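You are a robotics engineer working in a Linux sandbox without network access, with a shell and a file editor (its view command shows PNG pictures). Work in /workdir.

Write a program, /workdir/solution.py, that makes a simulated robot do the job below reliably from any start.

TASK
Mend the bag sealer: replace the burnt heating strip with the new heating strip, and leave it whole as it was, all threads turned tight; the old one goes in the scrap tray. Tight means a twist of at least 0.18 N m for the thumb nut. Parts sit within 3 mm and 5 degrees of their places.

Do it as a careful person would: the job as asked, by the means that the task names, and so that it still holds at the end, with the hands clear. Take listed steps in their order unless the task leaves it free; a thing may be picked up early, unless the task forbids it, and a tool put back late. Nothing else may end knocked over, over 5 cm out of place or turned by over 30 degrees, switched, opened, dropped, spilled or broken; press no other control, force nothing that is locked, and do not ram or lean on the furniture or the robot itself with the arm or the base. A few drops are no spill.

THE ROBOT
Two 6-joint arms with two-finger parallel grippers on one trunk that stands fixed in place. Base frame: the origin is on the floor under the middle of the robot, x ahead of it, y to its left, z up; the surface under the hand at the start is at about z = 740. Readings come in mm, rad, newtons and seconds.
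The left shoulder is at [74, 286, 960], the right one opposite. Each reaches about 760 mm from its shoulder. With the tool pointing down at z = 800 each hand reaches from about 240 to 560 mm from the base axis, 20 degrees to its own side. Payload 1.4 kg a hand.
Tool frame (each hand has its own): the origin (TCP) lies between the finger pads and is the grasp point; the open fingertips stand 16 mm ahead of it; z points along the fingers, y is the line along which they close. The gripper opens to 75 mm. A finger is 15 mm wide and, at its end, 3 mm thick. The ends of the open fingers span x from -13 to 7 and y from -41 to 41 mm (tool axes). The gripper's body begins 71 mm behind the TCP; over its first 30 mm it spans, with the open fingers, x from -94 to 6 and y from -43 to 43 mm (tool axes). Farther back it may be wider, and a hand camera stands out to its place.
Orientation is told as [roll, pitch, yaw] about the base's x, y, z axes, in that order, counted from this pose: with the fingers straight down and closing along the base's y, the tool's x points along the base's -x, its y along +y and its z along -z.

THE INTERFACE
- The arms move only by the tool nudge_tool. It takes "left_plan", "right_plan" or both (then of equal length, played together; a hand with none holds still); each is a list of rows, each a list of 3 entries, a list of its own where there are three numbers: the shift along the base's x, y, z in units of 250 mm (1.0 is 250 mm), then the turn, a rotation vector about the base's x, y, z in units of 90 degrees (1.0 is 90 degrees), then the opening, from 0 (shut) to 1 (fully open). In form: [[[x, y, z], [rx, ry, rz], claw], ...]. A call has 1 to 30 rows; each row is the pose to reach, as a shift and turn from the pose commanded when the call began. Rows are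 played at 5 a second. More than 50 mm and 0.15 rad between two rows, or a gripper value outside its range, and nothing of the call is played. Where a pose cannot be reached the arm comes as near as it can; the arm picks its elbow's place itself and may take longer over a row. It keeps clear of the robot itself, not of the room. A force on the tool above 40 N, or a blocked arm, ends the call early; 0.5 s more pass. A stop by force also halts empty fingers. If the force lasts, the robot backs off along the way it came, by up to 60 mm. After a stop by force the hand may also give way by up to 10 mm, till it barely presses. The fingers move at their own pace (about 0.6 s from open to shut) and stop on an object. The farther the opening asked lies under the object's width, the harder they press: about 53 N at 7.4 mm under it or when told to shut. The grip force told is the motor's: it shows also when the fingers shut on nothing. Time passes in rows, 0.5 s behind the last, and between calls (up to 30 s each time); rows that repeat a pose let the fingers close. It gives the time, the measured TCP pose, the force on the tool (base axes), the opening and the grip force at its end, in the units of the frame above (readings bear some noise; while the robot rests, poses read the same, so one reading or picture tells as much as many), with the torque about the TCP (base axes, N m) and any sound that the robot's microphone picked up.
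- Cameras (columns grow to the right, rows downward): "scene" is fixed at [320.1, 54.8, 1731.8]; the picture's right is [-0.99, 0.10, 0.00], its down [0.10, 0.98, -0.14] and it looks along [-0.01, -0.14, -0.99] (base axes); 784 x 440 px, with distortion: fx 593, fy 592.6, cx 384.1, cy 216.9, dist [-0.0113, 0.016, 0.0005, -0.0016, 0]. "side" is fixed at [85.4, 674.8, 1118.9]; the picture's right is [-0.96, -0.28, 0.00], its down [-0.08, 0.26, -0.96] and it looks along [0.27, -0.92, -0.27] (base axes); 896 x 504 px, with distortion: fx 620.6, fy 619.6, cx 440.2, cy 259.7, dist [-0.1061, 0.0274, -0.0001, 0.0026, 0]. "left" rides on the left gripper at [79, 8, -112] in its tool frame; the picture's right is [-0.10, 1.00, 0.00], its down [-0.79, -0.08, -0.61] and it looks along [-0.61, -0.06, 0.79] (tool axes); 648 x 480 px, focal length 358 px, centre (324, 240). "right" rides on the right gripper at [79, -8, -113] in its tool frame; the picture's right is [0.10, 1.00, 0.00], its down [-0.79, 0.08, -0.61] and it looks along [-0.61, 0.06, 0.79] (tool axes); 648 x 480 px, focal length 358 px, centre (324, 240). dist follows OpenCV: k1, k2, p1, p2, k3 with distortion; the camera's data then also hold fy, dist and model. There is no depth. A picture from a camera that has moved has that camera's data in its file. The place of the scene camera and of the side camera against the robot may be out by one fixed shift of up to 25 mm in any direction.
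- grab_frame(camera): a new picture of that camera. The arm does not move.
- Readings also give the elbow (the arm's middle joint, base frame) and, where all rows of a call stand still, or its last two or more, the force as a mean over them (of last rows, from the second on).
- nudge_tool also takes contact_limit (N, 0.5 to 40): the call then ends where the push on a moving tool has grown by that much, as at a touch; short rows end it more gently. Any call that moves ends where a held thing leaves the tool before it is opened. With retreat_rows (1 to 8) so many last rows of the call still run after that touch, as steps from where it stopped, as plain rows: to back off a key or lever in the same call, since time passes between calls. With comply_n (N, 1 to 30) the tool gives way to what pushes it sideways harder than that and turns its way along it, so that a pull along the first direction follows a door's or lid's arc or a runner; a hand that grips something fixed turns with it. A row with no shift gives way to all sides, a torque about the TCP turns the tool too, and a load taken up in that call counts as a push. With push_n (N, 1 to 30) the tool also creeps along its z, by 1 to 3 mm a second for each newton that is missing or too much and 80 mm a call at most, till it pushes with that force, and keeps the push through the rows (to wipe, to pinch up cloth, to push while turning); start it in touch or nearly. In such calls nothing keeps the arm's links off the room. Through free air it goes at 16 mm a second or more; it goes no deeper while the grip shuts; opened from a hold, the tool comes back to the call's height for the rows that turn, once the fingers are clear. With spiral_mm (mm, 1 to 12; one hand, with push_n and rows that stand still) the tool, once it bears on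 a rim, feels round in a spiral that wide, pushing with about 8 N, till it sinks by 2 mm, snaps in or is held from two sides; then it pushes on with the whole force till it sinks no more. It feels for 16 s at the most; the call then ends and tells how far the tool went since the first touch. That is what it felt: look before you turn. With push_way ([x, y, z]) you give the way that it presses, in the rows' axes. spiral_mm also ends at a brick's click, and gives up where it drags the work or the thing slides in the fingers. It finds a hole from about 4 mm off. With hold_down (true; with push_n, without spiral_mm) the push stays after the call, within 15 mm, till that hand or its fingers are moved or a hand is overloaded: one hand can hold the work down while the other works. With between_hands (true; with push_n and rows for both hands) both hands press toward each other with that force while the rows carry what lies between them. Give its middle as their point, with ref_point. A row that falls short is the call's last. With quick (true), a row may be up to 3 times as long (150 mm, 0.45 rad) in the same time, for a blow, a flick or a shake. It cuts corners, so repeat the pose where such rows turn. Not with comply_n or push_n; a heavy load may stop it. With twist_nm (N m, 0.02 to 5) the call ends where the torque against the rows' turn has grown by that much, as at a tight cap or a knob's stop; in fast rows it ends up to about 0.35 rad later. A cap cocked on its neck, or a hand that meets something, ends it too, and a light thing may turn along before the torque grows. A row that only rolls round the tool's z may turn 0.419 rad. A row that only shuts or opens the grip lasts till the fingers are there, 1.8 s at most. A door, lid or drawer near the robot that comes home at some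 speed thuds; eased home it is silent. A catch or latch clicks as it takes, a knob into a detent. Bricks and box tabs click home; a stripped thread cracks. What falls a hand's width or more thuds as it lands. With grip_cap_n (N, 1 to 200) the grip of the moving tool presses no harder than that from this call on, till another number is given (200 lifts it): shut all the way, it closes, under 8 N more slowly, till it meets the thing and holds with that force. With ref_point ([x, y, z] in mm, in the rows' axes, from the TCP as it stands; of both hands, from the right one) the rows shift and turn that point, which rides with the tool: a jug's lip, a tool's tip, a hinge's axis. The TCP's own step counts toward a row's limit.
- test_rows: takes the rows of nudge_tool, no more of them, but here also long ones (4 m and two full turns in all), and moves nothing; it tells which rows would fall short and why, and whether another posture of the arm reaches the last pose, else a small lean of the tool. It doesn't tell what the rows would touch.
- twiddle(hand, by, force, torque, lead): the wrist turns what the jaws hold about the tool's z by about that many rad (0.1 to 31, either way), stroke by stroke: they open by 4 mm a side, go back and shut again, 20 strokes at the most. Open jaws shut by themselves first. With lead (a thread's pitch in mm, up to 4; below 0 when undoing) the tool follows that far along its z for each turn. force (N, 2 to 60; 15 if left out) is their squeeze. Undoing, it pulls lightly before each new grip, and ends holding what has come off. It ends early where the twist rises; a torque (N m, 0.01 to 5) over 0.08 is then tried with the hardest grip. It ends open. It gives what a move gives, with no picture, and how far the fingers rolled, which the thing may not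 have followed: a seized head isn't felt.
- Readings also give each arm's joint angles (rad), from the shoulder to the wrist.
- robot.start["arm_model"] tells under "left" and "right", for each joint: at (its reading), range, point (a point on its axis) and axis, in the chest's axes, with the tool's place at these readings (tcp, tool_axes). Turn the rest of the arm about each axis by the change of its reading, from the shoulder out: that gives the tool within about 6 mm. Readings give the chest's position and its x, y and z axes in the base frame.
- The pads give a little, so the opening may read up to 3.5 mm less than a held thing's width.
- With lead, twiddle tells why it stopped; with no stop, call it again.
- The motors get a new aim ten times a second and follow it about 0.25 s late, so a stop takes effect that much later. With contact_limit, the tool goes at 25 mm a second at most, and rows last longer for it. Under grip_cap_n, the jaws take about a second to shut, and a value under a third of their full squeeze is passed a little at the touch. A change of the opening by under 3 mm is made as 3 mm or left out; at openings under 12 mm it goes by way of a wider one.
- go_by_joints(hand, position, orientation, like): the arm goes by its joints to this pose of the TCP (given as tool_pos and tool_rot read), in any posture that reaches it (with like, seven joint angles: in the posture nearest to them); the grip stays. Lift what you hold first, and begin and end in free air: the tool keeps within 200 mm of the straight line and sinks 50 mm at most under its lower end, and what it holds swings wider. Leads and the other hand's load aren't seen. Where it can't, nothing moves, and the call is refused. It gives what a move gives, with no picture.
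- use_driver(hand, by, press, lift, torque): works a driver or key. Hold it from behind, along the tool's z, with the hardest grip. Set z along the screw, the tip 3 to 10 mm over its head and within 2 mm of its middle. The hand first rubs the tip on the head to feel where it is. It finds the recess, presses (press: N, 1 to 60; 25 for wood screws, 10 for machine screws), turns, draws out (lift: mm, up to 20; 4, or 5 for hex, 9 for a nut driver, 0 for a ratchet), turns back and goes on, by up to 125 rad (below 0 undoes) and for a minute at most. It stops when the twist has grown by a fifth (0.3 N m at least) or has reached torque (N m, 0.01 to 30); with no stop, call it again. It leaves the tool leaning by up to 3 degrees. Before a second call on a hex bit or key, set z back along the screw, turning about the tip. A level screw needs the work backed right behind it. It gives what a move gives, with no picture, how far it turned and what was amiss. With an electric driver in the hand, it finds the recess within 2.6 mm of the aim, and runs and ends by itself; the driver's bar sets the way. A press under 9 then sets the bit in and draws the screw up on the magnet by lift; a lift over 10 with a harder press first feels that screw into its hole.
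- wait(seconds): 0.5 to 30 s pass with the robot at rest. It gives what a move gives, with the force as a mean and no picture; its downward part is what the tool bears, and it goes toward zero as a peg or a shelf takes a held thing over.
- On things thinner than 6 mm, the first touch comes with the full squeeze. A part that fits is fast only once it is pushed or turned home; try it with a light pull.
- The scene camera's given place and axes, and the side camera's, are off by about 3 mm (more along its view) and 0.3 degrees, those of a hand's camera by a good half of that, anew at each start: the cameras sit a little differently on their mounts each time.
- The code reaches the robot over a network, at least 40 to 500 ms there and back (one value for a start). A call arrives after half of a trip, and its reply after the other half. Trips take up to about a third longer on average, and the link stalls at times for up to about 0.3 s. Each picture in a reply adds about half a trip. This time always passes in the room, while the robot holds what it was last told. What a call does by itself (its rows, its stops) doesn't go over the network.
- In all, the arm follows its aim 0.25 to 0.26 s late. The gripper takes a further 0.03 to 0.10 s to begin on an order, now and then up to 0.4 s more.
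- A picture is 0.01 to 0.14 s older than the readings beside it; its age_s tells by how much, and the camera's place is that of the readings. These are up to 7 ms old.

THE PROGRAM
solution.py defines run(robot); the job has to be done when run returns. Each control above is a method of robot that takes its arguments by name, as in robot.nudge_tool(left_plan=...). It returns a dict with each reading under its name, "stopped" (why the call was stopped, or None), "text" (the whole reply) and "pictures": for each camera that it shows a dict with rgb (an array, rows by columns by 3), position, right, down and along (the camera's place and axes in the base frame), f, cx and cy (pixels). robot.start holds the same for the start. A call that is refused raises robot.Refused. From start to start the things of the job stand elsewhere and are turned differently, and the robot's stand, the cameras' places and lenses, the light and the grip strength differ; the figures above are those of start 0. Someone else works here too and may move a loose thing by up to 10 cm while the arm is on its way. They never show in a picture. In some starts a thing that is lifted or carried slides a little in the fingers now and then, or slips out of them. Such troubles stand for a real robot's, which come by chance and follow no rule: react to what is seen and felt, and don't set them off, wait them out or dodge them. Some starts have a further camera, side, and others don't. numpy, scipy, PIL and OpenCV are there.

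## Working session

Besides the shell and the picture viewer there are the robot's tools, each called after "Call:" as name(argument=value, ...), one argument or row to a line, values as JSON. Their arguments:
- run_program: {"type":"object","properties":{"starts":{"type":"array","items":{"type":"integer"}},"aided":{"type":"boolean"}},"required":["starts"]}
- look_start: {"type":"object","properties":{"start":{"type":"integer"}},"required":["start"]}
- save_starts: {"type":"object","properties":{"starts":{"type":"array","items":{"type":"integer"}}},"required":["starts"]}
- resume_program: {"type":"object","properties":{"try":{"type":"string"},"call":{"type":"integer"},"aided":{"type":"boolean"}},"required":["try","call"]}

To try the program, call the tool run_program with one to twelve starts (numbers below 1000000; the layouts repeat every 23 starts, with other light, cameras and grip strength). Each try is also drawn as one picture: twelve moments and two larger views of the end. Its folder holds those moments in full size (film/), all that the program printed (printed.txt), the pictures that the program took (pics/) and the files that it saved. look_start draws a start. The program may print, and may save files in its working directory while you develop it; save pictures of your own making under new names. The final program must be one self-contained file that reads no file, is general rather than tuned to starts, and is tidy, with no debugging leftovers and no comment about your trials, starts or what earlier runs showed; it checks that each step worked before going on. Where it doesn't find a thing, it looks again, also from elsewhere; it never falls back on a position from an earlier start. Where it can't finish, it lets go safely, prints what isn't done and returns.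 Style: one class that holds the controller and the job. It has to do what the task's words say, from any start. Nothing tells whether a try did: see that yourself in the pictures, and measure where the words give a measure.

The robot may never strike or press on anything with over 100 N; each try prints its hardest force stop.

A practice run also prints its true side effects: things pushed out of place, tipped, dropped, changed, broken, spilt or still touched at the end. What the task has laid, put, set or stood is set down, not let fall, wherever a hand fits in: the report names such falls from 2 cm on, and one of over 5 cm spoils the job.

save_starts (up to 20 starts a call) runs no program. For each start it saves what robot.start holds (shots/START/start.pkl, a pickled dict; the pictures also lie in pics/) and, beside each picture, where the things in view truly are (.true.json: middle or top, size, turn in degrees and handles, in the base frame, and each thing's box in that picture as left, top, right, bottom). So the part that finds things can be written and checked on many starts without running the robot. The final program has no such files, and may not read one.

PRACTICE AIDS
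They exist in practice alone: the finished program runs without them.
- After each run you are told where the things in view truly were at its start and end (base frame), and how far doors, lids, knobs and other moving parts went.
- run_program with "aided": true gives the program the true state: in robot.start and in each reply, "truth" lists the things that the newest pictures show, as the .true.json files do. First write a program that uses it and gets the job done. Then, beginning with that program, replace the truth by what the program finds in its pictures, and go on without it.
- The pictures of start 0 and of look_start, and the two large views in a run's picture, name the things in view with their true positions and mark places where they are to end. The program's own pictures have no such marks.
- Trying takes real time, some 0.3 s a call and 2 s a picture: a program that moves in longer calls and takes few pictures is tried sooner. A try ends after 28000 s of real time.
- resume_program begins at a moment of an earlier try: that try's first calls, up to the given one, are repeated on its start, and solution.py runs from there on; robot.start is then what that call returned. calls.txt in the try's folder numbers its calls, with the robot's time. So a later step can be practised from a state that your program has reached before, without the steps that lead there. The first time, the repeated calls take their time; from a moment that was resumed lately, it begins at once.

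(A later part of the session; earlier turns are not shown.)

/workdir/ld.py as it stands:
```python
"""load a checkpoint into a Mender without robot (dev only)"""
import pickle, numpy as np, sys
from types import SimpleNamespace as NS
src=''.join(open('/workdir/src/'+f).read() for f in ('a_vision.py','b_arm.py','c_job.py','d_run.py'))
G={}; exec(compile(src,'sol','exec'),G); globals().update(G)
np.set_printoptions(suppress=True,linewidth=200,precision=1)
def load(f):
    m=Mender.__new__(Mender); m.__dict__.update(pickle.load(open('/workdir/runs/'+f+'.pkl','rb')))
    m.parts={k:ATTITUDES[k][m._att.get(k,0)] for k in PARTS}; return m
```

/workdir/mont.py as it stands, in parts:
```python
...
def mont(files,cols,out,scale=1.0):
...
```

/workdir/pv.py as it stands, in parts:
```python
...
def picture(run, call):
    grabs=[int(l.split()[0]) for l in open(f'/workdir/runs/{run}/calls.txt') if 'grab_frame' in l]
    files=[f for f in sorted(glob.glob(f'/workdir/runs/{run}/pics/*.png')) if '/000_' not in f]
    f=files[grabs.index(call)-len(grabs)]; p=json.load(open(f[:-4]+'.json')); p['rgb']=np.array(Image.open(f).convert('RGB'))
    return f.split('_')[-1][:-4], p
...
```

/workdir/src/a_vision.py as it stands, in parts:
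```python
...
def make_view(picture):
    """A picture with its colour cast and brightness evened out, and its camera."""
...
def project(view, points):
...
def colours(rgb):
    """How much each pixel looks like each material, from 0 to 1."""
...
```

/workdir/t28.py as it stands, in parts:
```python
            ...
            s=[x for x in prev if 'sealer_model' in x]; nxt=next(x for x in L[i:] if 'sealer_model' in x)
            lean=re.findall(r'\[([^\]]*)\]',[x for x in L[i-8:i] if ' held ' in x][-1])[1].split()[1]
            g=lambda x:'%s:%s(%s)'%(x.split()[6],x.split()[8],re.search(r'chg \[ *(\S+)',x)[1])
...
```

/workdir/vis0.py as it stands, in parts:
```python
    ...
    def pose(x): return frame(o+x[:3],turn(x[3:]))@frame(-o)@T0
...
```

```bash
cd /workdir && sed -n 84,114p runs/088_start227/log.txt | cut -c1-260; echo ......; sed -n 208,236p runs/088_start227/log.txt | cut -c1-260; echo ....; sed -n 681,790p runs/088_start227/log.txt | cut -c1-240
```

```text
 776.5 #380 > examine rear
 786.1 #381   nudge r n3 d[ 0. -0. -0.] r[-0. -0.  0.]  -> [245.2, -337.2, 991.8] F[0.8, -0.7, -0.1] M[-0.02, 0.02, 0.02] w49.0 0N 
 788.2 #382   nudge r n8 d[ 107.   -82.1 -178. ] r[-5.1  9.7 44.5]  -> [351.4, -418.9, 816.5] F[0.1, 0.0, -0.1] M[-0.02, 0.0, 0.02] w49.0 0N 
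 788.2 #383   locate 73 nut_model span 30 share 0.23 vis 1.0 chg [-3.18 -0.63  1.94 -1.68 -1.08  0.  ] sd [0.68 0.22 2.08 1.95 3.1  0.01]
 788.2 #383   locate 74 contour_model span 30 share 0.91 vis 1.0 chg [-0.26  0.24 -1.78 -3.39  1.1  -0.78] sd [0.34 0.48 0.83 2.06 0.51 0.51]
 788.2 #383   locate 75 contour_model span 30 share 0.22 vis 1.0 chg [-2.01  1.04 -5.86 -4.37  2.43  2.44] sd [1.24 1.06 2.71 4.45 1.99 2.15]
 788.2 #383   locate 76 contour_model span 30 share 0.33 vis 1.0 chg [ 4.11 -1.07 -2.03 -2.48 -0.68 11.75] sd [1.27 1.73 6.32 4.32 1.77 1.69]
 788.2 #383   locate 77 contour_model span 30 share 0.3 vis 1.0 chg [  4.44   1.09  -2.14   0.86   0.37 -14.53] sd [0.4  2.76 5.88 8.87 2.62 2.  ]
 788.2 #383   locate 78 contour_model span 30 share 0.25 vis 1.0 chg [-1.13 -0.5   0.24 -1.55  1.05  8.27] sd [0.73 1.24 2.31 4.63 1.25 1.81]
 788.2 #383   locate 79 contour_model span 30 share 0.34 vis 1.0 chg [ 4.09 -0.58 -0.35 -0.51  0.2   0.  ] sd [0.8  0.15 1.62 1.26 2.99 0.01]
 788.2 #383    EXAMINED rear (7.0, 13) 26.0  [ 339.2 -426.1  766. ] [ 0.   0.  44.2]
 788.2 #383 > way_to_roll rear
 788.2 #383    roll ('right', '[ 336.9 -428.4  764.7] [-180.    25.  -135.8]', '[ 295.6 -575.   760.6] [ 0. 55.  0.]') cpu 2.27
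 788.2 #383 > approach rear
 792.9 #384   nudge r n6 d[ -5.5  -9.6 -21.9] r[ 24.8 -24.   -0. ]  -> [345.5, -428.8, 793.0] F[0.3, -1.3, 0.2] M[-0.01, -0.01, -0.01] w49.0 0N 
 792.9 #385   locate 80 contour_model span 8 share 0.78 vis 1.0 chg [ 2.56  0.61 -1.77 -2.98  0.88 -0.11] sd [0.6  0.29 0.32 1.2  1.44 0.77]
 792.9 #385   locate 81 contour_model span 8 share 0.39 vis 1.0 chg [-6.56  2.06  5.31  0.9   0.54 18.49] sd [1.34 0.89 0.93 3.2  1.87 1.13]
 792.9 #385   locate 82 contour_model span 8 share 0.38 vis 1.0 chg [  0.16  -0.24   0.35   1.9    4.42 -11.37] sd [0.59 0.84 0.66 2.62 1.54 1.05]
 792.9 #385   locate 83 contour_model span 8 share 0.23 vis 1.0 chg [-2.54 -1.17 -1.49 -5.24 -5.49 11.73] sd [0.47 1.36 0.93 3.34 1.54 1.24]
 792.9 #385   locate 84 contour_model span 8 share 0.35 vis 1.0 chg [ -4.78   0.94  -2.84 -15.44  -7.7   25.49] sd [0.87 0.65 0.58 2.5  1.97 1.98]
 794.1 #386   nudge r n2 d[0.1 0.7 4.1] r[ 0.4 -0.3 -0.2]  -> [345.6, -427.7, 795.4] F[-0.5, 0.5, -0.2] M[0.0, 0.01, -0.01] w49.0 0N 
 796.5 #387   nudge r n9 d[  0.3  -0.2 -30.8] r[ 0.1 -0.4 -0.2] {'contact_limit': 15} -> [346.8, -429.2, 768.7] F[0.0, 0.1, 0.0] M[0.03, 0.06, 0.01] w49.0 0N 
 797.5 #388   nudge r n2 d[ 0.  -0.  -2.8] r[-0.  0.  0.] {'contact_limit': 15} -> [346.7, -428.9, 764.5] F[0.1, -0.3, -0.1] M[0.02, -0.01, 0.01] w49.0 0N 
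 798.9 #389   nudge r n3 d[ 0. -0. -0.] r[-0.  0. -0.]  -> [346.2, -427.8, 764.4] F[-0.4, 0.1, -0.3] M[0.0, -0.03, 0.03] w24.2 56N 
 798.9 #389 > lift
 801.3 #390   nudge r n9 d[ 0.   0.4 29.9] r[ 0.1 -0.4 -0.1]  -> [345.8, -427.6, 791.6] F[-0.2, 0.4, -0.6] M[-0.03, 0.01, 0.03] w24.2 56N 
 801.3 #390 CHECKPOINT lift 390
 801.3 #390 > put
 805.7 #391   nudge r n13 d[ -44.2 -145.9   -4. ] r[-21.5  51.6 -41.3]  -> [303.3, -573.3, 790.5] F[-1.2, 1.3, -0.4] M[0.02, -0.02, 0.02] w0.0 39N ['stopped in row 13 (right hand): the held thing left the tool; the commanded pose is now the measured one']
 805.7 #391 !! SETBACK put the rear nut slipped out of the fingers
 805.7 #391 > regroup
......
 848.4 #422 > examine rear
 850.1 #423   nudge r n3 d[-0.  0. -0.] r[ 0. -0. -0.]  -> [394.9, 88.3, 949.6] F[0.7, -1.7, 0.3] M[-0.02, -0.01, 0.04] w49.0 0N 
 854.8 #424   nudge r n20 d[ -43.9 -631.1 -139.8] r[  0.3  -5.5 -89.2]  -> [348.6, -543.1, 808.5] F[-0.6, -0.9, -0.4] M[0.01, 0.03, 0.03] w49.0 0N 
 854.8 #425   locate 154 nut_model span 30 share 0.58 vis 1.0 chg [-0.45 -0.66 -0.11 -1.06 -2.05  0.  ] sd [0.51 0.13 0.51 0.89 0.96 0.01]
 854.8 #425   locate 155 contour_model span 30 share 0.57 vis 1.0 chg [ 0.5   0.47 -6.93 -4.01  2.45  2.93] sd [1.21 0.45 0.82 2.01 1.99 1.27]
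 854.8 #425   locate 156 contour_model span 30 share 0.33 vis 1.0 chg [ 0.04 -0.89 -7.11 -4.04  3.34 -7.48] sd [1.   0.69 0.81 2.68 1.73 1.87]
 854.8 #425   locate 157 contour_model span 30 share 0.34 vis 1.0 chg [-0.1  -0.39 -5.25  5.87  8.47 -7.91] sd [0.55 0.94 0.79 2.46 1.37 1.01]
 854.8 #425   locate 158 contour_model span 30 share 0.43 vis 1.0 chg [-1.84  8.98  2.22 -1.05 -0.66 -2.33] sd [0.34 0.99 0.82 2.49 1.28 1.99]
 854.8 #425   locate 159 contour_model span 30 share 0.29 vis 1.0 chg [ 5.46  3.07 -0.85  2.51 -0.41 -7.35] sd [1.26 0.93 1.34 3.96 1.51 1.75]
 854.8 #425   locate 160 contour_model span 30 share 0.87 vis 1.0 chg [-0.19 -0.51 -0.19 -1.68 -1.14  0.  ] sd [0.36 0.12 0.44 0.75 1.31 0.01]
 854.8 #425    EXAMINED rear (13, 13) 14.0  [ 339.2 -544.2  754. ] [  0.    0.  -41.1]
 854.8 #425 > way_to_roll rear
 854.8 #425    roll ('right', '[ 337.7 -551.8  756.4] [180.  -30.   78.8]', '[ 295.2 -594.8  756.2] [ -0. -75.  45.]') cpu 0.21
 854.8 #425 > approach rear
 859.4 #426   nudge r n16 d[ -0.5 -11.3 -26.7] r[ 53.9  18.6 -55.3]  -> [349.6, -554.6, 782.4] F[-0.5, 0.0, -0.4] M[-0.01, -0.01, 0.03] w49.0 0N 
 859.4 #427   locate 161 contour_model span 8 share 0.87 vis 1.0 chg [-0.4   0.24  2.76 -1.65 -0.26  0.  ] sd [0.08 0.11 0.69 0.71 0.77 0.01]
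 860.6 #428   nudge r n2 d[-0.5  0.4 -9.5] r[ 0.3  0.1 -0.3]  -> [349.8, -554.0, 773.9] F[-0.5, -0.9, 0.3] M[0.02, 0.01, 0.03] w49.0 0N 
 862.4 #429   nudge r n6 d[ -0.6  -0.1 -19.7] r[-0.   0.   0.1] {'contact_limit': 15} -> [349.3, -554.0, 757.8] F[-0.5, 0.6, 2.2] M[0.02, 0.04, 0.01] w49.0 0N 
 863.6 #430   nudge r n3 d[-0.   0.  -4.3] r[-0.  0.  0.] {'contact_limit': 15} -> [349.2, -554.0, 757.5] F[-0.2, -0.2, 2.4] M[0.01, 0.06, 0.05] w49.0 0N 
 864.6 #431   nudge r n2 d[-0.   0.  -3.8] r[-0.  0.  0.] {'contact_limit': 15} -> [349.5, -553.7, 757.4] F[-0.1, -2.5, 4.3] M[0.01, 0.15, 0.06] w49.0 0N 
 864.6 #431 !! SETBACK approach the fingers don't get around the rear nut
 864.6 #431 > regroup
 864.6 #431 > regroup
 865.9 #432   nudge r n3 d[ 0.  0. -0.] r[-0.  0.  0.]  -> [351.7, -554.6, 757.4] F[-0.3, -1.1, 4.0] M[0.01, 0.12, 0.05] w58.9 0N 
 867.5 #433   nudge r n5 d[ 3.2 -0.4 40.1] r[ 0.7 -0.7 -0.7]  -> [351.4, -553.3, 781.4] F[-0.1, -0.6, -0.4] M[0.03, 0.01, 0.02] w58.9 0N 
 867.5 #434   locate 162 sealer_model span 10 share 0.76 vis 0.29 chg [-4.26  3.28  0.22  0.09  0.02 -0.47] sd [1.61 2.08 5.17 0.29 0.29 0.18]
 867.5 #434   locate 163 sealer_model span 10 share 0.45 vis 0.29 chg [-3.31  1.48  0.28  0.01 -0.02 -4.42] sd [ 3.46  4.04 10.32  0.3   0.3   0.21]
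 867.5 #434   locate 164 sealer_model span 10 share 0.42 vis 0.28 chg [-4.31  4.15  0.33  0.01 -0.03  7.52] sd [ 8.41  4.58 10.38  0.3   0.3   0.25]
 867.5 #434 > find_things
....
1085.9 #582 > examine rear
1087.6 #583   nudge r n3 d[-0.  0. -0.] r[ 0. -0. -0.]  -> [394.3, 88.7, 946.5] F[-0.6, -0.5, -0.2] M[-0.01, 0.0, -0.01] w49.0 0N 
1092.2 #584   nudge r n20 d[ -46.  -631.  -136.5] r[  0.4  -5.7 -89.1]  -> [347.2, -541.1, 811.0] F[0.5, -0.1, -0.7] M[0.0, 0.0, 0.03] w49.0 0N 
1092.2 #585   locate 475 nut_model span 30 share 0.58 vis 1.0 chg [ 0.44 -0.72 -0.47 -0.91 -2.23  0.  ] sd [0.53 0.12 0.54 1.   0.99 0.01]
1092.2 #585   locate 476 contour_model span 30 share 0.59 vis 1.0 chg [ 0.63  0.45 -6.78 -4.31  1.31  2.07] sd [1.16 0.49 0.78 2.14 1.82 1.3 ]
1092.2 #585   locate 477 contour_model span 30 share 0.38 vis 1.0 chg [ -3.93  -0.34  -2.1    3.72   0.75 -10.97] sd [1.02 0.7  0.86 2.34 1.69 1.42]
1092.2 #585   locate 478 contour_model span 30 share 0.38 vis 1.0 chg [-5.17  6.36  2.82  6.9   5.96  5.45] sd [1.25 2.82 1.92 5.23 1.99 1.53]
1092.2 #585   locate 479 contour_model span 30 share 0.38 vis 1.0 chg [-1.61  8.28  2.65  0.53  0.48  2.1 ] sd [0.4  1.03 0.91 2.19 1.71 1.32]
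1092.2 #585   locate 480 contour_model span 30 share 0.28 vis 1.0 chg [ 0.01  3.65 -3.04 -4.7  -3.4  -6.42] sd [0.9  0.85 0.98 3.   1.63 1.25]
1092.2 #585   locate 481 contour_model span 30 share 0.89 vis 1.0 chg [ 0.6  -0.55 -0.44 -1.77 -1.05  0.  ] sd [0.38 0.12 0.46 0.78 1.29 0.01]
1092.2 #585    EXAMINED rear (13, 13) 14.0  [ 339.1 -544.3  754. ] [  0.    0.  -41.1]
1092.2 #585 > way_to_roll rear
1092.2 #585    roll ('right', '[ 334.5 -540.2  757.5] [180.   40.  138.8]', '[ 304.8 -585.2  756.2] [ 0. 75. 45.]') cpu 0.17
1092.2 #585 > approach rear
1094.4 #586   nudge r n4 d[  1.2  -0.8 -22.1] r[ -9.6 -11.8  -0.3]  -> [349.8, -544.6, 789.8] F[0.5, -0.1, -0.1] M[0.03, 0.04, -0.02] w49.0 0N 
1094.4 #587   locate 482 contour_model span 8 share 0.77 vis 1.0 chg [-0.77 -0.32  0.59 -1.78 -0.72  0.  ] sd [0.46 0.09 0.28 0.55 0.61 0.01]
1095.6 #588   nudge r n2 d[-0.6  1.1 -9.8] r[-0.   0.2 -0.3]  -> [348.8, -541.9, 779.5] F[-0.6, -0.1, 0.4] M[0.01, -0.01, 0.01] w49.0 0N 
1097.4 #589   nudge r n6 d[ -0.   -0.3 -19.6] r[ 0.   0.3 -0. ] {'contact_limit': 15} -> [348.3, -541.8, 761.0] F[-1.0, 1.9, 2.6] M[-0.01, 0.07, -0.06] w49.0 0N 
1098.8 #590   nudge r n3 d[ 0.1 -0.   0. ] r[-0. -0. -0.]  -> [348.5, -542.1, 761.2] F[0.1, 0.3, 0.8] M[0.01, -0.02, 0.02] w24.2 56N 
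1098.8 #590 > lift
1101.1 #591   nudge r n9 d[-0.3  0.4 30.1] r[-0.1  0.5 -0.5]  -> [346.0, -541.0, 786.9] F[-0.4, 0.5, -2.3] M[-0.01, -0.02, -0.06] w24.2 56N 
1101.1 #591 CHECKPOINT lift 591
1101.1 #591 > put
1105.2 #592   nudge r n16 d[-29.9 -40.7   4.2] r[-4.6 81.9 71.9]  -> [319.8, -582.4, 793.5] F[1.6, 0.0, -0.8] M[0.01, 0.01, 0.01] w24.2 56N 
1106.3 #593   nudge r n3 d[ -2.3   0.3 -15.2] r[-0.3  0.9  0. ]  -> [315.9, -582.0, 778.8] F[-1.3, -0.1, 0.0] M[0.0, 0.02, 0.02] w24.2 56N 
1107.9 #594   nudge r n5 d[  0.6  -0.  -15.6] r[-0.3 -0.3  0. ] {'contact_limit': 15} -> [316.5, -582.0, 766.4] F[-0.8, 0.1, 0.7] M[0.0, 0.01, 0.01] w24.2 56N 
1108.9 #595   nudge r n2 d[-0.   0.  -3.7] r[-0.  0. -0.] {'contact_limit': 15} -> [316.6, -582.5, 766.0] F[-0.1, 0.9, 2.4] M[0.01, -0.01, -0.01] w24.2 56N 
1109.9 #596   nudge r n2 d[-0.   0.  -3.3] r[-0.  0. -0.] {'contact_limit': 15} -> [316.4, -583.6, 765.5] F[0.2, 0.5, 2.4] M[0.01, 0.03, -0.02] w24.2 56N 
1110.9 #597   nudge r n2 d[-0.5 -1.6  9.7] r[-0.8  1.   0.3]  -> [315.6, -583.2, 766.3] F[-1.0, -0.2, -0.3] M[0.03, -0.02, -0.01] w24.2 56N 
1112.3 #598   nudge r n3 d[ 0.1 -0.  -0. ] r[-0. -0.  0.]  -> [317.0, -583.5, 766.0] F[0.6, 0.1, -0.8] M[0.0, -0.04, 0.01] w37.3 0N 
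1113.7 #599   nudge r n4 d[ 0.5  0.1 28.9] r[-0.5 -0.1  0.1]  -> [316.4, -582.7, 792.0] F[0.1, 0.1, -0.2] M[0.01, -0.01, 0.02] w37.3 0N 
1113.7 #599 CHECKPOINT put 599
1113.7 #599 CHECKPOINT recover 599
1113.7 #599 > recover
1113.7 #599 > drag_out rear
1113.7 #599 > way_to_hook rear
1113.7 #599 > examine rear
1119.8 #600   nudge r n20 d[ -2.5 -11.3  12.9] r[  0.7 -31.9 -93.3]  -> [315.3, -594.3, 809.2] F[0.1, 1.6, 0.9] M[-0.01, -0.02, 0.04] w49.3 0N 
1119.8 #601   locate 483 nut_model span 30 share 0.24 vis 1.0 chg [13.46  2.17 -9.67  4.4  -1.62 -0.  ] sd [1.43 0.42 2.91 1.89 3.68 0.01]
1119.8 #601   locate 484 contour_model span 30 share 0.38 vis 1.0 chg [ 9.89  2.76 -0.51 -8.19 -3.11  5.  ] sd [1.71 0.9  3.85 2.89 2.27 1.6 ]
1119.8 #601   locate 485 contour_model span 30 share 0.22 vis 1.0 chg [-0.17 -1.48  0.62 -5.91 -0.57  3.74] sd [1.33 1.55 4.2  6.75 2.39 2.24]
1119.8 #601   locate 486 contour_model span 30 share 0.87 vis 1.0 chg [ 7.   -5.12  0.34 -3.76  0.07 23.58] sd [0.29 0.55 0.86 3.13 0.73 0.34]
1119.8 #601   locate 487 contour_model span 30 share 0.87 vis 1.0 chg [  2.52  -8.75   0.6   -0.33   0.88 -12.37] sd [0.12 0.87 1.19 2.23 0.47 0.35]
1119.8 #601   locate 488 contour_model span 30 share 0.2 vis 1.0 chg [-3.84 -9.35 -2.09  0.19 -1.06  9.87] sd [1.01 1.19 2.24 5.66 1.99 1.64]
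1119.8 #601   locate 489 contour_model span 30 share 0.36 vis 1.0 chg [ 6.57  0.15  1.59  3.19  1.73 -0.  ] sd [1.03 0.39 3.31 1.27 3.72 0.01]
1119.8 #601    EXAMINED rear (7.0, 13) 26.0  [ 308.5 -592.3  766. ] [ 0.   0.  45.2]
1119.8 #601 > way_to_roll rear
1119.8 #601    roll ('right', '[ 311.3 -589.4  764.5] [-180.   -10.  -134.8]', '[ 292.5 -597.5  760.6] [  0. -55.  45.]') cpu 0.89
1119.8 #601 > approach rear
1125.6 #602   nudge r n18 d[  6.2   4.2 -13.5] r[-0.5  1.7 95.3]  -> [320.3, -590.5, 791.6] F[1.4, -1.0, 0.1] M[0.03, 0.04, -0.01] w49.3 0N 
1125.6 #603   locate 490 contour_model span 8 share 0.9 vis 1.0 chg [ 1.91 -1.37  1.1   4.9   2.12  0.36] sd [0.35 0.47 0.66 1.93 0.54 0.55]
1125.6 #603   locate 491 contour_model span 8 share 0.17 vis 1.0 chg [ 2.29 -0.85 -4.79 -6.15 -0.43  3.78] sd [1.02 1.08 2.   4.66 1.83 1.41]
1125.6 #603   locate 492 contour_model span 8 share 0.35 vis 1.0 chg [ 0.65 -3.29 -5.53 -0.76  6.26 -5.28] sd [0.43 0.9  1.46 2.66 1.38 1.29]
1125.6 #603   locate 493 contour_model span 8 share 0.31 vis 1.0 chg [-4.83 -6.03 -8.79  2.89 -2.96  3.32] sd [0.3  1.   1.37 3.14 1.11 0.78]
1125.6 #603   locate 494 contour_model span 8 share 0.19 vis 1.0 chg [-5.03 -0.86 -0.37 -5.57 -1.91  5.03] sd [0.61 1.03 1.57 4.16 1.22 1.38]
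1126.9 #604   nudge r n2 d[2.9 1.  4.4] r[ 0.1 -0.   1. ]  -> [322.3, -589.6, 795.0] F[1.2, -0.9, -0.6] M[0.01, -0.02, 0.0] w49.3 0N 
1129.3 #605   nudge r n9 d[  0.7   0.1 -30.5] r[-0.  -0.  -0.2] {'contact_limit': 15} -> [324.5, -590.5, 769.2] F[0.2, 0.1, 1.4] M[-0.02, -0.02, -0.01] w49.3 0N 
1130.2 #606   nudge r n2 d[ 0.  -0.  -3.5] r[-0.  0. -0.] {'contact_limit': 15} -> [324.6, -590.7, 765.7] F[-0.3, -0.5, -0.1] M[0.02, -0.02, -0.04] w49.3 0N 
1131.6 #607   nudge r n3 d[ 0.1 -0.  -0. ] r[-0. -0.  0.]  -> [324.1, -589.9, 764.9] F[-0.2, -0.8, 1.7] M[0.01, 0.01, 0.01] w24.1 56N 
1131.6 #607 > lift
1134.0 #608   nudge r n9 d[ 0.3 -0.4 31.2] r[-0.4 -0.2  0.1]  -> [325.0, -590.1, 793.2] F[-0.1, -0.2, 0.3] M[0.06, -0.03, 0.01] w24.1 56N 
1134.0 #608 CHECKPOINT lift 608
1134.0 #608 > put
1136.6 #609   nudge r n9 d[-23.9  -6.9  -3.6] r[ 39.8 -37.3   0.3]  -> [300.3, -597.4, 792.8] F[-0.2, 0.6, 0.1] M[0.02, 0.0, -0.02] w24.1 56N 
1137.8 #610   nudge r n3 d[  0.3   0.2 -16.1] r[0.7 0.1 0.3]  -> [300.3, -597.1, 777.1] F[0.1, -0.8, 0.1] M[0.01, 0.0, -0.02] w24.1 56N 
1139.3 #611   nudge r n5 d[  0.3   0.  -16.1] r[ 0.  -0.1 -0.2] {'contact_limit': 15} -> [301.0, -597.6, 763.4] F[-1.5, 1.0, 2.0] M[-0.02, 0.03, 0.02] w24.1 56N 
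1140.3 #612   nudge r n2 d[ 0.  -0.  -3.1] r[0. 0. 0.] {'contact_limit': 15} -> [301.2, -597.5, 763.2] F[-0.2, 0.8, 2.8] M[-0.03, -0.02, 0.03] w24.1 56N 
1141.3 #613   nudge r n2 d[ 0.  -0.  -2.9] r[0. 0. 0.] {'contact_limit': 15} -> [301.5, -597.5, 762.9] F[0.0, 0.5, 3.4] M[-0.03, 0.05, 0.0] w24.1 56N 
1142.3 #614   nudge r n2 d[ 0.7 -0.5  8.7] r[0.6 0.1 0.1]  -> [301.4, -597.4, 763.5] F[0.0, 0.5, -0.2] M[0.0, -0.02, 0.01] w24.1 56N 
1143.7 #615   nudge r n3 d[ 0. -0. -0.] r[-0.  0.  0.]  -> [301.6, -597.6, 763.2] F[-1.0, -0.4, 0.1] M[-0.01, -0.05, -0.03] w37.1 0N 
1145.0 #616   nudge r n4 d[ 0.   0.  28.7] r[ 0.4  0.1 -0.2]  -> [301.8, -596.7, 790.1] F[-0.3, -0.8, -1.3] M[-0.03, -0.01, 0.02] w37.1 0N 
1145.0 #616 CHECKPOINT put 616
1145.0 #616 CHECKPOINT recover 616
1145.0 #616 > recover
1145.0 #616 > drag_out rear
1145.0 #616 > way_to_hook rear
1145.0 #616 > examine rear
1148.8 #617   nudge r n14 d[ 9.8  8.8 24.3] r[-44.9  33.4  11.3]  -> [313.0, -588.3, 816.1] F[0.0, 0.1, 0.4] M[-0.01, -0.01, 0.04] w49.1 0N 
1148.8 #618   locate 495 nut_model span 30 share 0.6 vis 1.0 chg [-7.81 -0.48  2.04  0.51  0.48  0.  ] sd [0.36 0.13 1.12 0.97 1.08 0.01]
1148.8 #618   locate 496 contour_model span 30 share 0.42 vis 1.0 chg [-5.98  1.2  -6.36 -5.57  2.5  -5.8 ] sd [0.85 0.93 1.99 4.1  2.32 1.48]
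1148.8 #618   locate 497 contour_model span 30 share 0.39 vis 1.0 chg [-9.28  4.69  1.28 -2.1   2.75  4.16] sd [0.71 0.69 1.41 3.16 1.67 1.28]
1148.8 #618   locate 498 contour_model span 30 share 0.33 vis 1.0 chg [-4.24  7.57  3.47  3.5   5.49 -3.81] sd [0.68 1.05 1.93 4.69 1.86 1.34]
1148.8 #618   locate 499 contour_model span 30 share 0.35 vis 1.0 chg [-0.98  9.48  6.92  3.13 -2.89  2.97] sd [0.33 0.84 1.69 3.34 1.91 1.27]
1148.8 #618   locate 500 contour_model span 30 share 0.42 vis 1.0 chg [ 8.94  7.25  4.65 -5.11 -3.41 -3.98] sd [0.7  0.75 1.56 3.39 1.69 1.36]
1148.8 #618   locate 501 contour_model span 30 share 0.91 vis 1.0 chg [-7.2  -0.35  0.79  0.08  2.63 -0.  ] sd [0.36 0.11 0.82 0.66 1.34 0.01]
1148.8 #618    EXAMINED rear (13, 13) 14.0  [ 296.5 -596.1  754. ] [ 0.   0.  57.5]
1148.8 #618 > way_to_roll rear
1148.8 #618    roll ('right', '[ 304.2 -594.9  756.4] [ 180.   -30.  -171.4]', '[ 295.2 -594.8  756.2] [ -0. -75.  45.]') cpu 1.61
1148.8 #618 > approach rear
1157.6 #619   nudge r n22 d[-66.4 113.3  40.1] r[  -7.5  -20.3 -157.5]  -> [246.1, -475.3, 855.2] F[0.1, -0.2, -0.2] M[0.02, 0.01, 0.01] w49.1 0N 
1162.6 #620   nudge r n22 d[  67.8 -117.9  -71.8] r[ 28.4  28.1 105.5]  -> [313.9, -593.6, 784.6] F[-0.2, 0.0, -0.4] M[0.0, -0.04, -0.01] w49.1 0N 
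1162.6 #621   locate 502 contour_model span 8 share 0.85 vis 1.0 chg [ 0.53 -0.79  5.62  1.9  -0.25 -0.  ] sd [0.12 0.15 0.95 8.18 4.71 0.01]
1163.7 #622   nudge r n2 d[  0.9   0.1 -10.3] r[0.2 0.4 1.1]  -> [314.9, -593.6, 775.0] F[0.2, 0.8, -0.2] M[-0.03, 0.0, 0.0] w49.1 0N 
1165.5 #623   nudge r n6 d[ -0.1   0.  -19.5] r[ 0.1 -0.  -0.2] {'contact_limit': 15} -> [314.1, -593.0, 760.8] F[-0.7, 1.8, 2.2] M[-0.03, -0.05, -0.04] w49.0 0N 
1166.7 #624   nudge r n3 d[-0.   0.  -5.6] r[-0.  0. -0.] {'contact_limit': 15} -> [313.8, -593.4, 760.4] F[-0.2, 1.0, 4.4] M[-0.05, -0.03, -0.01] w49.0 0N 
1167.7 #625   nudge r n2 d[-0.   0.  -2.4] r[-0.  0. -0.] {'contact_limit': 15} -> [313.4, -593.4, 760.3] F[-0.2, 1.7, 4.6] M[-0.1, -0.02, 0.01] w49.0 0N 
1167.7 #625 !! SETBACK approach the fingers don't get around the rear nut
1167.7 #625 > regroup
1167.7 #625 > regroup
1169.1 #626   nudge r n3 d[ 0. -0. -0.] r[-0. -0.  0.]  -> [312.9, -591.6, 760.6] F[1.4, 1.7, 3.9] M[-0.04, -0.05, 0.0] w58.9 0N 
1170.9 #627   nudge r n6 d[-1.9  1.9 41.7] r[0.  1.6 0.5]  -> [312.3, -590.5, 784.9] F[0.5, -0.6, -0.1] M[-0.07, 0.03, 0.02] w59.0 0N 
1170.9 #628   locate 503 sealer_model span 10 share 0.76 vis 0.29 chg [-4.19  3.56  0.61  0.08  0.02 -0.5 ] sd [1.61 2.08 5.18 0.29 0.29 0.18]
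1170.9 #628   locate 504 sealer_model span 10 share 0.45 vis 0.29 chg [ 4.79 -0.11 -2.27  0.01 -0.01 -4.37] sd [ 3.91  3.99 10.24  0.3   0.3   0.21]
1170.9 #628   locate 505 sealer_model span 10 share 0.41 vis 0.28 chg [-4.62  4.12  0.07  0.01 -0.03  7.54] sd [4.78 4.52 9.61 0.3  0.3  0.26]
1170.9 #628 > find_things
1177.9 #629   nudge r n22 d[-48.8 164.5 129. ] r[  0.  -22.8 -12.5]  -> [263.0, -426.4, 916.4] F[-2.1, 2.0, -0.9] M[-0.01, -0.01, -0.02] w59.0 0N 
1179.9 #630   nudge r n7 d[-17.4  89.6  79. ] r[ 1.2 -9.6  4.2]  -> [245.9, -336.7, 993.5] F[0.8, 0.3, 0.7] M[-0.01, -0.02, 0.01] w59.0 0N 
1179.9 #633   locate 506 sealer_model span 10 share 0.74 vis 0.29 chg [-4.34  3.76  1.16  0.07  0.02 -0.43] sd [1.63 2.09 5.21 0.29 0.29 0.18]
1179.9 #633   locate 507 old_strip_model span 6 share 0.8 vis 1.0 chg [-1.68  0.37 -0.02  0.01 -0.01 -0.86] sd [0.35 0.13 0.5  0.1  0.1  0.12]
1179.9 #633   locate 508 old_strip_model span 6 share 0.5 vis 1.0 chg [ 0.72 -0.29  0.02  0.01  0.    1.17] sd [0.51 0.14 0.5  0.1  0.1  0.12]
```

```bash
cd /workdir && cat mont.py | head -30; ls runs/088_start227/pics | sed -n '1,5p'; ls runs/088_start227/pics | wc -l; grep -n "EXAMINED\|  roll" runs/088_start227/log.txt | cut -c1-170 | uniq -f3 | sed -n '1,200p' | grep -A1 "7.0, 13"
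```

```text
import sys,cv2,numpy as np
def mont(files,cols,out,scale=1.0):
    ims=[cv2.imread(f) if isinstance(f,str) else f for f in files]
    h=max(i.shape[0] for i in ims); w=max(i.shape[1] for i in ims)
    rows=(len(ims)+cols-1)//cols
    M=np.zeros((rows*h,cols*w,3),np.uint8)
    for k,i in enumerate(ims):
        M[k//cols*h:k//cols*h+i.shape[0],k%cols*w:k%cols*w+i.shape[1]]=i
    if scale!=1: M=cv2.resize(M,None,fx=scale,fy=scale,interpolation=cv2.INTER_AREA if scale<1 else cv2.INTER_CUBIC)
    cv2.imwrite(out,M)
if __name__=='__main__':
    mont(sys.argv[4:],int(sys.argv[2]),sys.argv[1],float(sys.argv[3]))
1001_left.json
1001_left.png
1003_left.json
1003_left.png
1005_left.json
806
94: 788.2 #383    EXAMINED rear (7.0, 13) 26.0  [ 339.2 -426.1  766. ] [ 0.   0.  44.2]
96: 788.2 #383    roll ('right', '[ 336.9 -428.4  764.7] [-180.    25.  -135.8]', '[ 295.6 -575.   760.6] [ 0. 55.  0.]') cpu 2.27
--
726:1119.8 #601    EXAMINED rear (7.0, 13) 26.0  [ 308.5 -592.3  766. ] [ 0.   0.  45.2]
728:1119.8 #601    roll ('right', '[ 311.3 -589.4  764.5] [-180.   -10.  -134.8]', '[ 292.5 -597.5  760.6] [  0. -55.  45.]') cpu 0.89
--
1500:1560.6 #857    EXAMINED rear (7.0, 13) 26.0  [ 309.2 -565.   766. ] [ 0.   0.  48.4]
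1502:1560.6 #857    roll ('right', '[ 307.  -567.4  764.7] [ 180.    25.  -131.6]', '[ 295.6 -545.   760.6] [ 0. 55.  0.]') cpu 2.48
--
2266:1942.3 #1107    EXAMINED rear (7.0, 13) 26.0  [ 311.3 -609.   766. ] [ 0.   0.  47.2]
2268:1942.3 #1107    roll ('right', '[ 309.1 -611.4  764.7] [-180.    25.  -132.8]', '[ 322.5 -612.5  760.6] [   0.   55. -135.]') cpu 1.25
--
3034:2349.4 #1359    EXAMINED rear (7.0, 13) 26.0  [ 327.9 -611.8  766. ] [ 0.   0.  49.3]
3036:2349.4 #1359    roll ('right', '[ 325.8 -614.3  764.7] [-180.    25.  -130.7]', '[ 322.5 -612.5  760.6] [   0.   55. -135.]') cpu 1.3
```

```bash
cd /workdir && ls runs/088_start227/pics | grep -E "^0*(383|601|857|1107|1359|225|226|227|9[0-9][0-9])_right.png" | head; cat pv.py; ls runs/088_start227/pics | sort -n | head -12; grep -n "EXAMINED" runs/088_start227/log.txt | cut -c1-120 | awk '{print $2,$3,$5,$6,$7,$8,$9,$10,$11}' | tr '\n' ';' | cut -c1-3000
```

```text
1107_right.png
910_right.png
912_right.png
929_right.png
931_right.png
942_right.png
945_right.png
947_right.png
958_right.png
972_right.png
"""views from a run's pictures (dev only)"""
from ld import *
import glob, json, re
from PIL import Image
def picture(run, call):
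    grabs=[int(l.split()[0]) for l in open(f'/workdir/runs/{run}/calls.txt') if 'grab_frame' in l]
    files=[f for f in sorted(glob.glob(f'/workdir/runs/{run}/pics/*.png')) if '/000_' not in f]
    f=files[grabs.index(call)-len(grabs)]; p=json.load(open(f[:-4]+'.json')); p['rgb']=np.array(Image.open(f).convert('RGB'))
    return f.split('_')[-1][:-4], p
def hand_view(m, run, call, width):
    hand,p=picture(run,call); m.robot=NS(grab_frame=lambda camera: dict(pictures={camera:p})); m.state={hand+'_grip_width':width}
    return m.look(hand)
def draw(view, model, pose, z=3):
    e=lay_out(view,model,pose); o,sh=find_edges(view,e,2); c=e.pixels.mean(0).astype(int); x0,y0=np.maximum(c-50,0)
    im=cv2.resize(np.clip(view.rgb[y0:y0+100,x0:x0+100,::-1]*1.3,0,255).astype('u1'),(100*z,100*z),interpolation=cv2.INTER_CUBIC)
    for p,g in zip(e.pixels,(sh>4)&(abs(o)<0.9)): cv2.circle(im,(int((p[0]-x0+.5)*z),int((p[1]-y0+.5)*z)),1,(0,255,0) if g else (0,0,255),-1)
    return im
426_right.json
426_right.png
427_scene.json
427_scene.png
429_scene.json
429_scene.png
430_left.json
430_left.png
431_right.json
431_right.png
434_right.json
434_right.png
788.2 #383 rear (7.0, 13) 26.0 [ 339.2 -426.1;854.8 #425 rear (13, 13) 14.0 [ 339.2 -544.2;914.8 #465 rear (13, 13) 14.0 [ 339.5 -544.7;975.4 #505 rear (13, 13) 14.0 [ 340.1 -543.1;#545 EXAMINED (13, 13) 14.0 [ 339.4 -544.1 754.;#585 EXAMINED (13, 13) 14.0 [ 339.1 -544.3 754.;#601 EXAMINED (7.0, 13) 26.0 [ 308.5 -592.3 766.;#618 EXAMINED (13, 13) 14.0 [ 296.5 -596.1 754.;#635 EXAMINED (13, 13) 14.0 [ 296.9 -597.7 754.;#676 EXAMINED (13, 13) 14.0 [ 297.5 -597.6 754.;#717 EXAMINED (13, 13) 14.0 [ 297.6 -596.8 754.;#758 EXAMINED (13, 13) 14.0 [ 296.9 -597.5 754.;#800 EXAMINED (13, 13) 14.0 [ 297.2 -596. 754.;#841 EXAMINED (13, 13) 14.0 [ 296.8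 -597.1 754.;#857 EXAMINED (7.0, 13) 26.0 [ 309.2 -565. 766.;#875 EXAMINED (13, 13) 14.0 [ 285.2 -545.7 754.;#891 EXAMINED (13, 13) 14.0 [ 285.6 -545.8 754.;#931 EXAMINED (13, 13) 14.0 [ 286.2 -545.7 754.;#971 EXAMINED (13, 13) 14.0 [ 285.9 -544.9 754.;#1011 EXAMINED (13, 13) 14.0 [ 285.6 -545.2 754.;#1051 EXAMINED (13, 13) 14.0 [ 286.5 -544.5 754.;#1091 EXAMINED (13, 13) 14.0 [ 286.2 -544.9 754.;#1107 EXAMINED (7.0, 13) 26.0 [ 311.3 -609. 766.;#1124 EXAMINED (13, 13) 14.0 [ 328.3 -607.4 754.;#1140 EXAMINED (13, 13) 14.0 [ 327.7 -609.1 754.;#1180 EXAMINED (13, 13) 14.0 [ 327.7 -609. 754.;#1220 EXAMINED (13, 13) 14.0 [ 327.7 -608. 754.;#1260 EXAMINED (13, 13) 14.0 [ 327.7 -608.1 754.;#1301 EXAMINED (13, 13) 14.0 [ 327.5 -605.6 754.;#1341 EXAMINED (13, 13) 14.0 [ 327.9 -608.1 754.;#1359 EXAMINED (7.0, 13) 26.0 [ 327.9 -611.8 766.;#1378 EXAMINED (13, 13) 14.0 [ 323.9 -613. 754.;
```

```bash
cd /workdir && cat ld.py && cat > t56.py <<'E'
from pv import *
from mont import mont
run='088_start227'
ims=[]
for call in (383,425,601,618,857,875,1107,1359):
    h,p=picture(run,call); v=make_view(p)
    import re
    line=[l for l in open(f'runs/{run}/log.txt') if f'#{call} ' in l and 'EXAMINED' in l][0]
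    xyz=np.array([float(x) for x in re.findall(r'\[([^\]]*)\]',line)[0].split()])
    c=project(v,xyz-(0,0,10)).astype(int); x0,y0=np.maximum(c-60,0)
    im=np.clip(v.rgb[y0:y0+120,x0:x0+120,::-1]*1.3,0,255).astype('u1')
    b=colours(v.rgb)['brass'][y0:y0+120,x0:x0+120]
    print(call,b.sum(), v.pose[:3,3].round(), xyz)
    im=cv2.resize(im,(300,300),interpolation=cv2.INTER_CUBIC); cv2.putText(im,str(call),(5,20),0,0.6,(0,0,255),2)
    ims.append(im)
mont(ims,4,'v/a.png')
E
python3 t56.py; grep -n "brass" src/a_vision.py
```

```text
"""load a checkpoint into a Mender without robot (dev only)"""
import pickle, numpy as np, sys
from types import SimpleNamespace as NS
src=''.join(open('/workdir/src/'+f).read() for f in ('a_vision.py','b_arm.py','c_job.py','d_run.py'))
G={}; exec(compile(src,'sol','exec'),G); globals().update(G)
np.set_printoptions(suppress=True,linewidth=200,precision=1)
def load(f):
    m=Mender.__new__(Mender); m.__dict__.update(pickle.load(open('/workdir/runs/'+f+'.pkl','rb')))
    m.parts={k:ATTITUDES[k][m._att.get(k,0)] for k in PARTS}; return m
383 0.0 [ 175. -363. 1029.] [ 339.2 -426.1  766. ]
425 0.0 [ 176. -364. 1031.] [ 339.2 -544.2  754. ]
601 20.155764 [ 154.  377. 1105.] [ 308.5 -592.3  766. ]
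618 381.1382 [  72.  255. 2028.] [ 296.5 -596.1  754. ]
857 0.0 [ 349. -538.  919.] [ 309.2 -565.   766. ]
875 45.53566 [  72.  255. 2028.] [ 285.2 -545.7  754. ]
1107 0.0 [ 301. -596.  920.] [ 311.3 -609.   766. ]
1359 0.0 [ 290. -542.  919.] [ 327.9 -611.8  766. ]
171:        brass=ramp(yellow, 0.1, 0.3) * ramp(red, 0.3, 0.22) * ramp(red, -0.08, 0.0),
243:        ("dark", 0.7, border(disc(7), disc(12))), ("brass", 0.3, disc(5)), ("dark", -0.8, border(disc(19), disc(28)))]))
```

View /workdir/v/a.png

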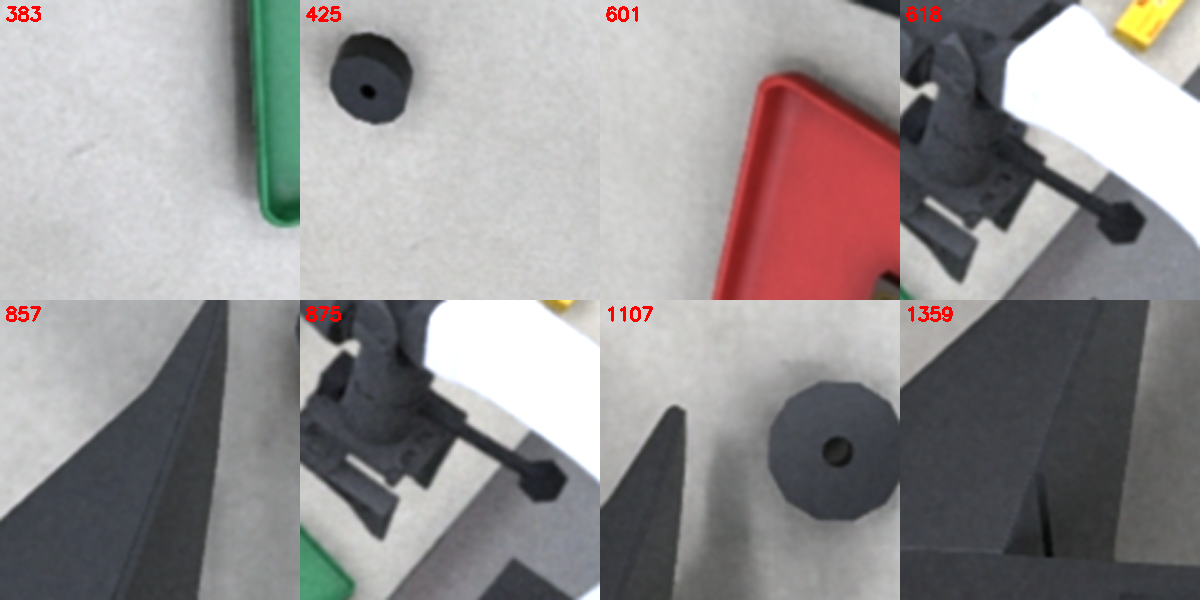

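```bash
cd /workdir && for c in 383 601 857 1107 1359; do grep "#$c " runs/088_start227/log.txt | grep "locate" | sort -k9,9nr | awk '{print $2,$3,$4,$5,$6,$7,$8,$9}' | head -2; done; ls runs/088_start227 | grep -c fit; ls runs/088_start227/pics/*.png | sed 's/.*\///' | sort -n | sed -n '1p;$p'; grep -c grab runs/088_start227/calls.txt; head -3 runs/088_start227/calls.txt; tail -2 runs/088_start227/calls.txt | cut -c1-100
```

```text
#383 locate 74 contour_model span 30 share 0.91
#383 locate 79 contour_model span 30 share 0.34
#601 locate 486 contour_model span 30 share 0.87
#601 locate 487 contour_model span 30 share 0.87
#857 locate 983 contour_model span 30 share 0.83
#857 locate 980 contour_model span 30 share 0.44
#1107 locate 1477 contour_model span 30 share 0.85
#1107 locate 1474 contour_model span 30 share 0.51
#1359 locate 1971 contour_model span 30 share 0.82
#1359 locate 1968 contour_model span 30 share 0.61
1992
426_right.png
1448_scene.png
470
1 3.1 s nudge_tool
2 5.1 s nudge_tool
3 5.1 s grab_frame
1391 2425.7 s nudge_tool
1392 2425.8 s grab_frame
```

```bash
cd /workdir && python3 - <<'E'
import cv2,numpy as np
from mont import mont
ims=[]
for k in (74,486,490,983,1477,1971):
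    im=cv2.imread('runs/088_start227/fit%03d.jpg'%k)
    g=(im[...,1].astype(int)-im[...,0]>90)&(im[...,1].astype(int)-im[...,2]>90)
    ys,xs=np.nonzero(g); c=np.array([np.median(xs),np.median(ys)]).astype(int) if len(xs) else np.array([324,240])
    x0,y0=np.maximum(c-70,0)
    t=cv2.resize(np.clip(im[y0:y0+140,x0:x0+140]*1.4,0,255).astype('u1'),(380,380),interpolation=cv2.INTER_CUBIC); cv2.putText(t,str(k),(5,20),0,0.6,(0,0,255),2); ims.append(t)
mont(ims,3,'v/a.png')
E
```

```text
(no output)
```

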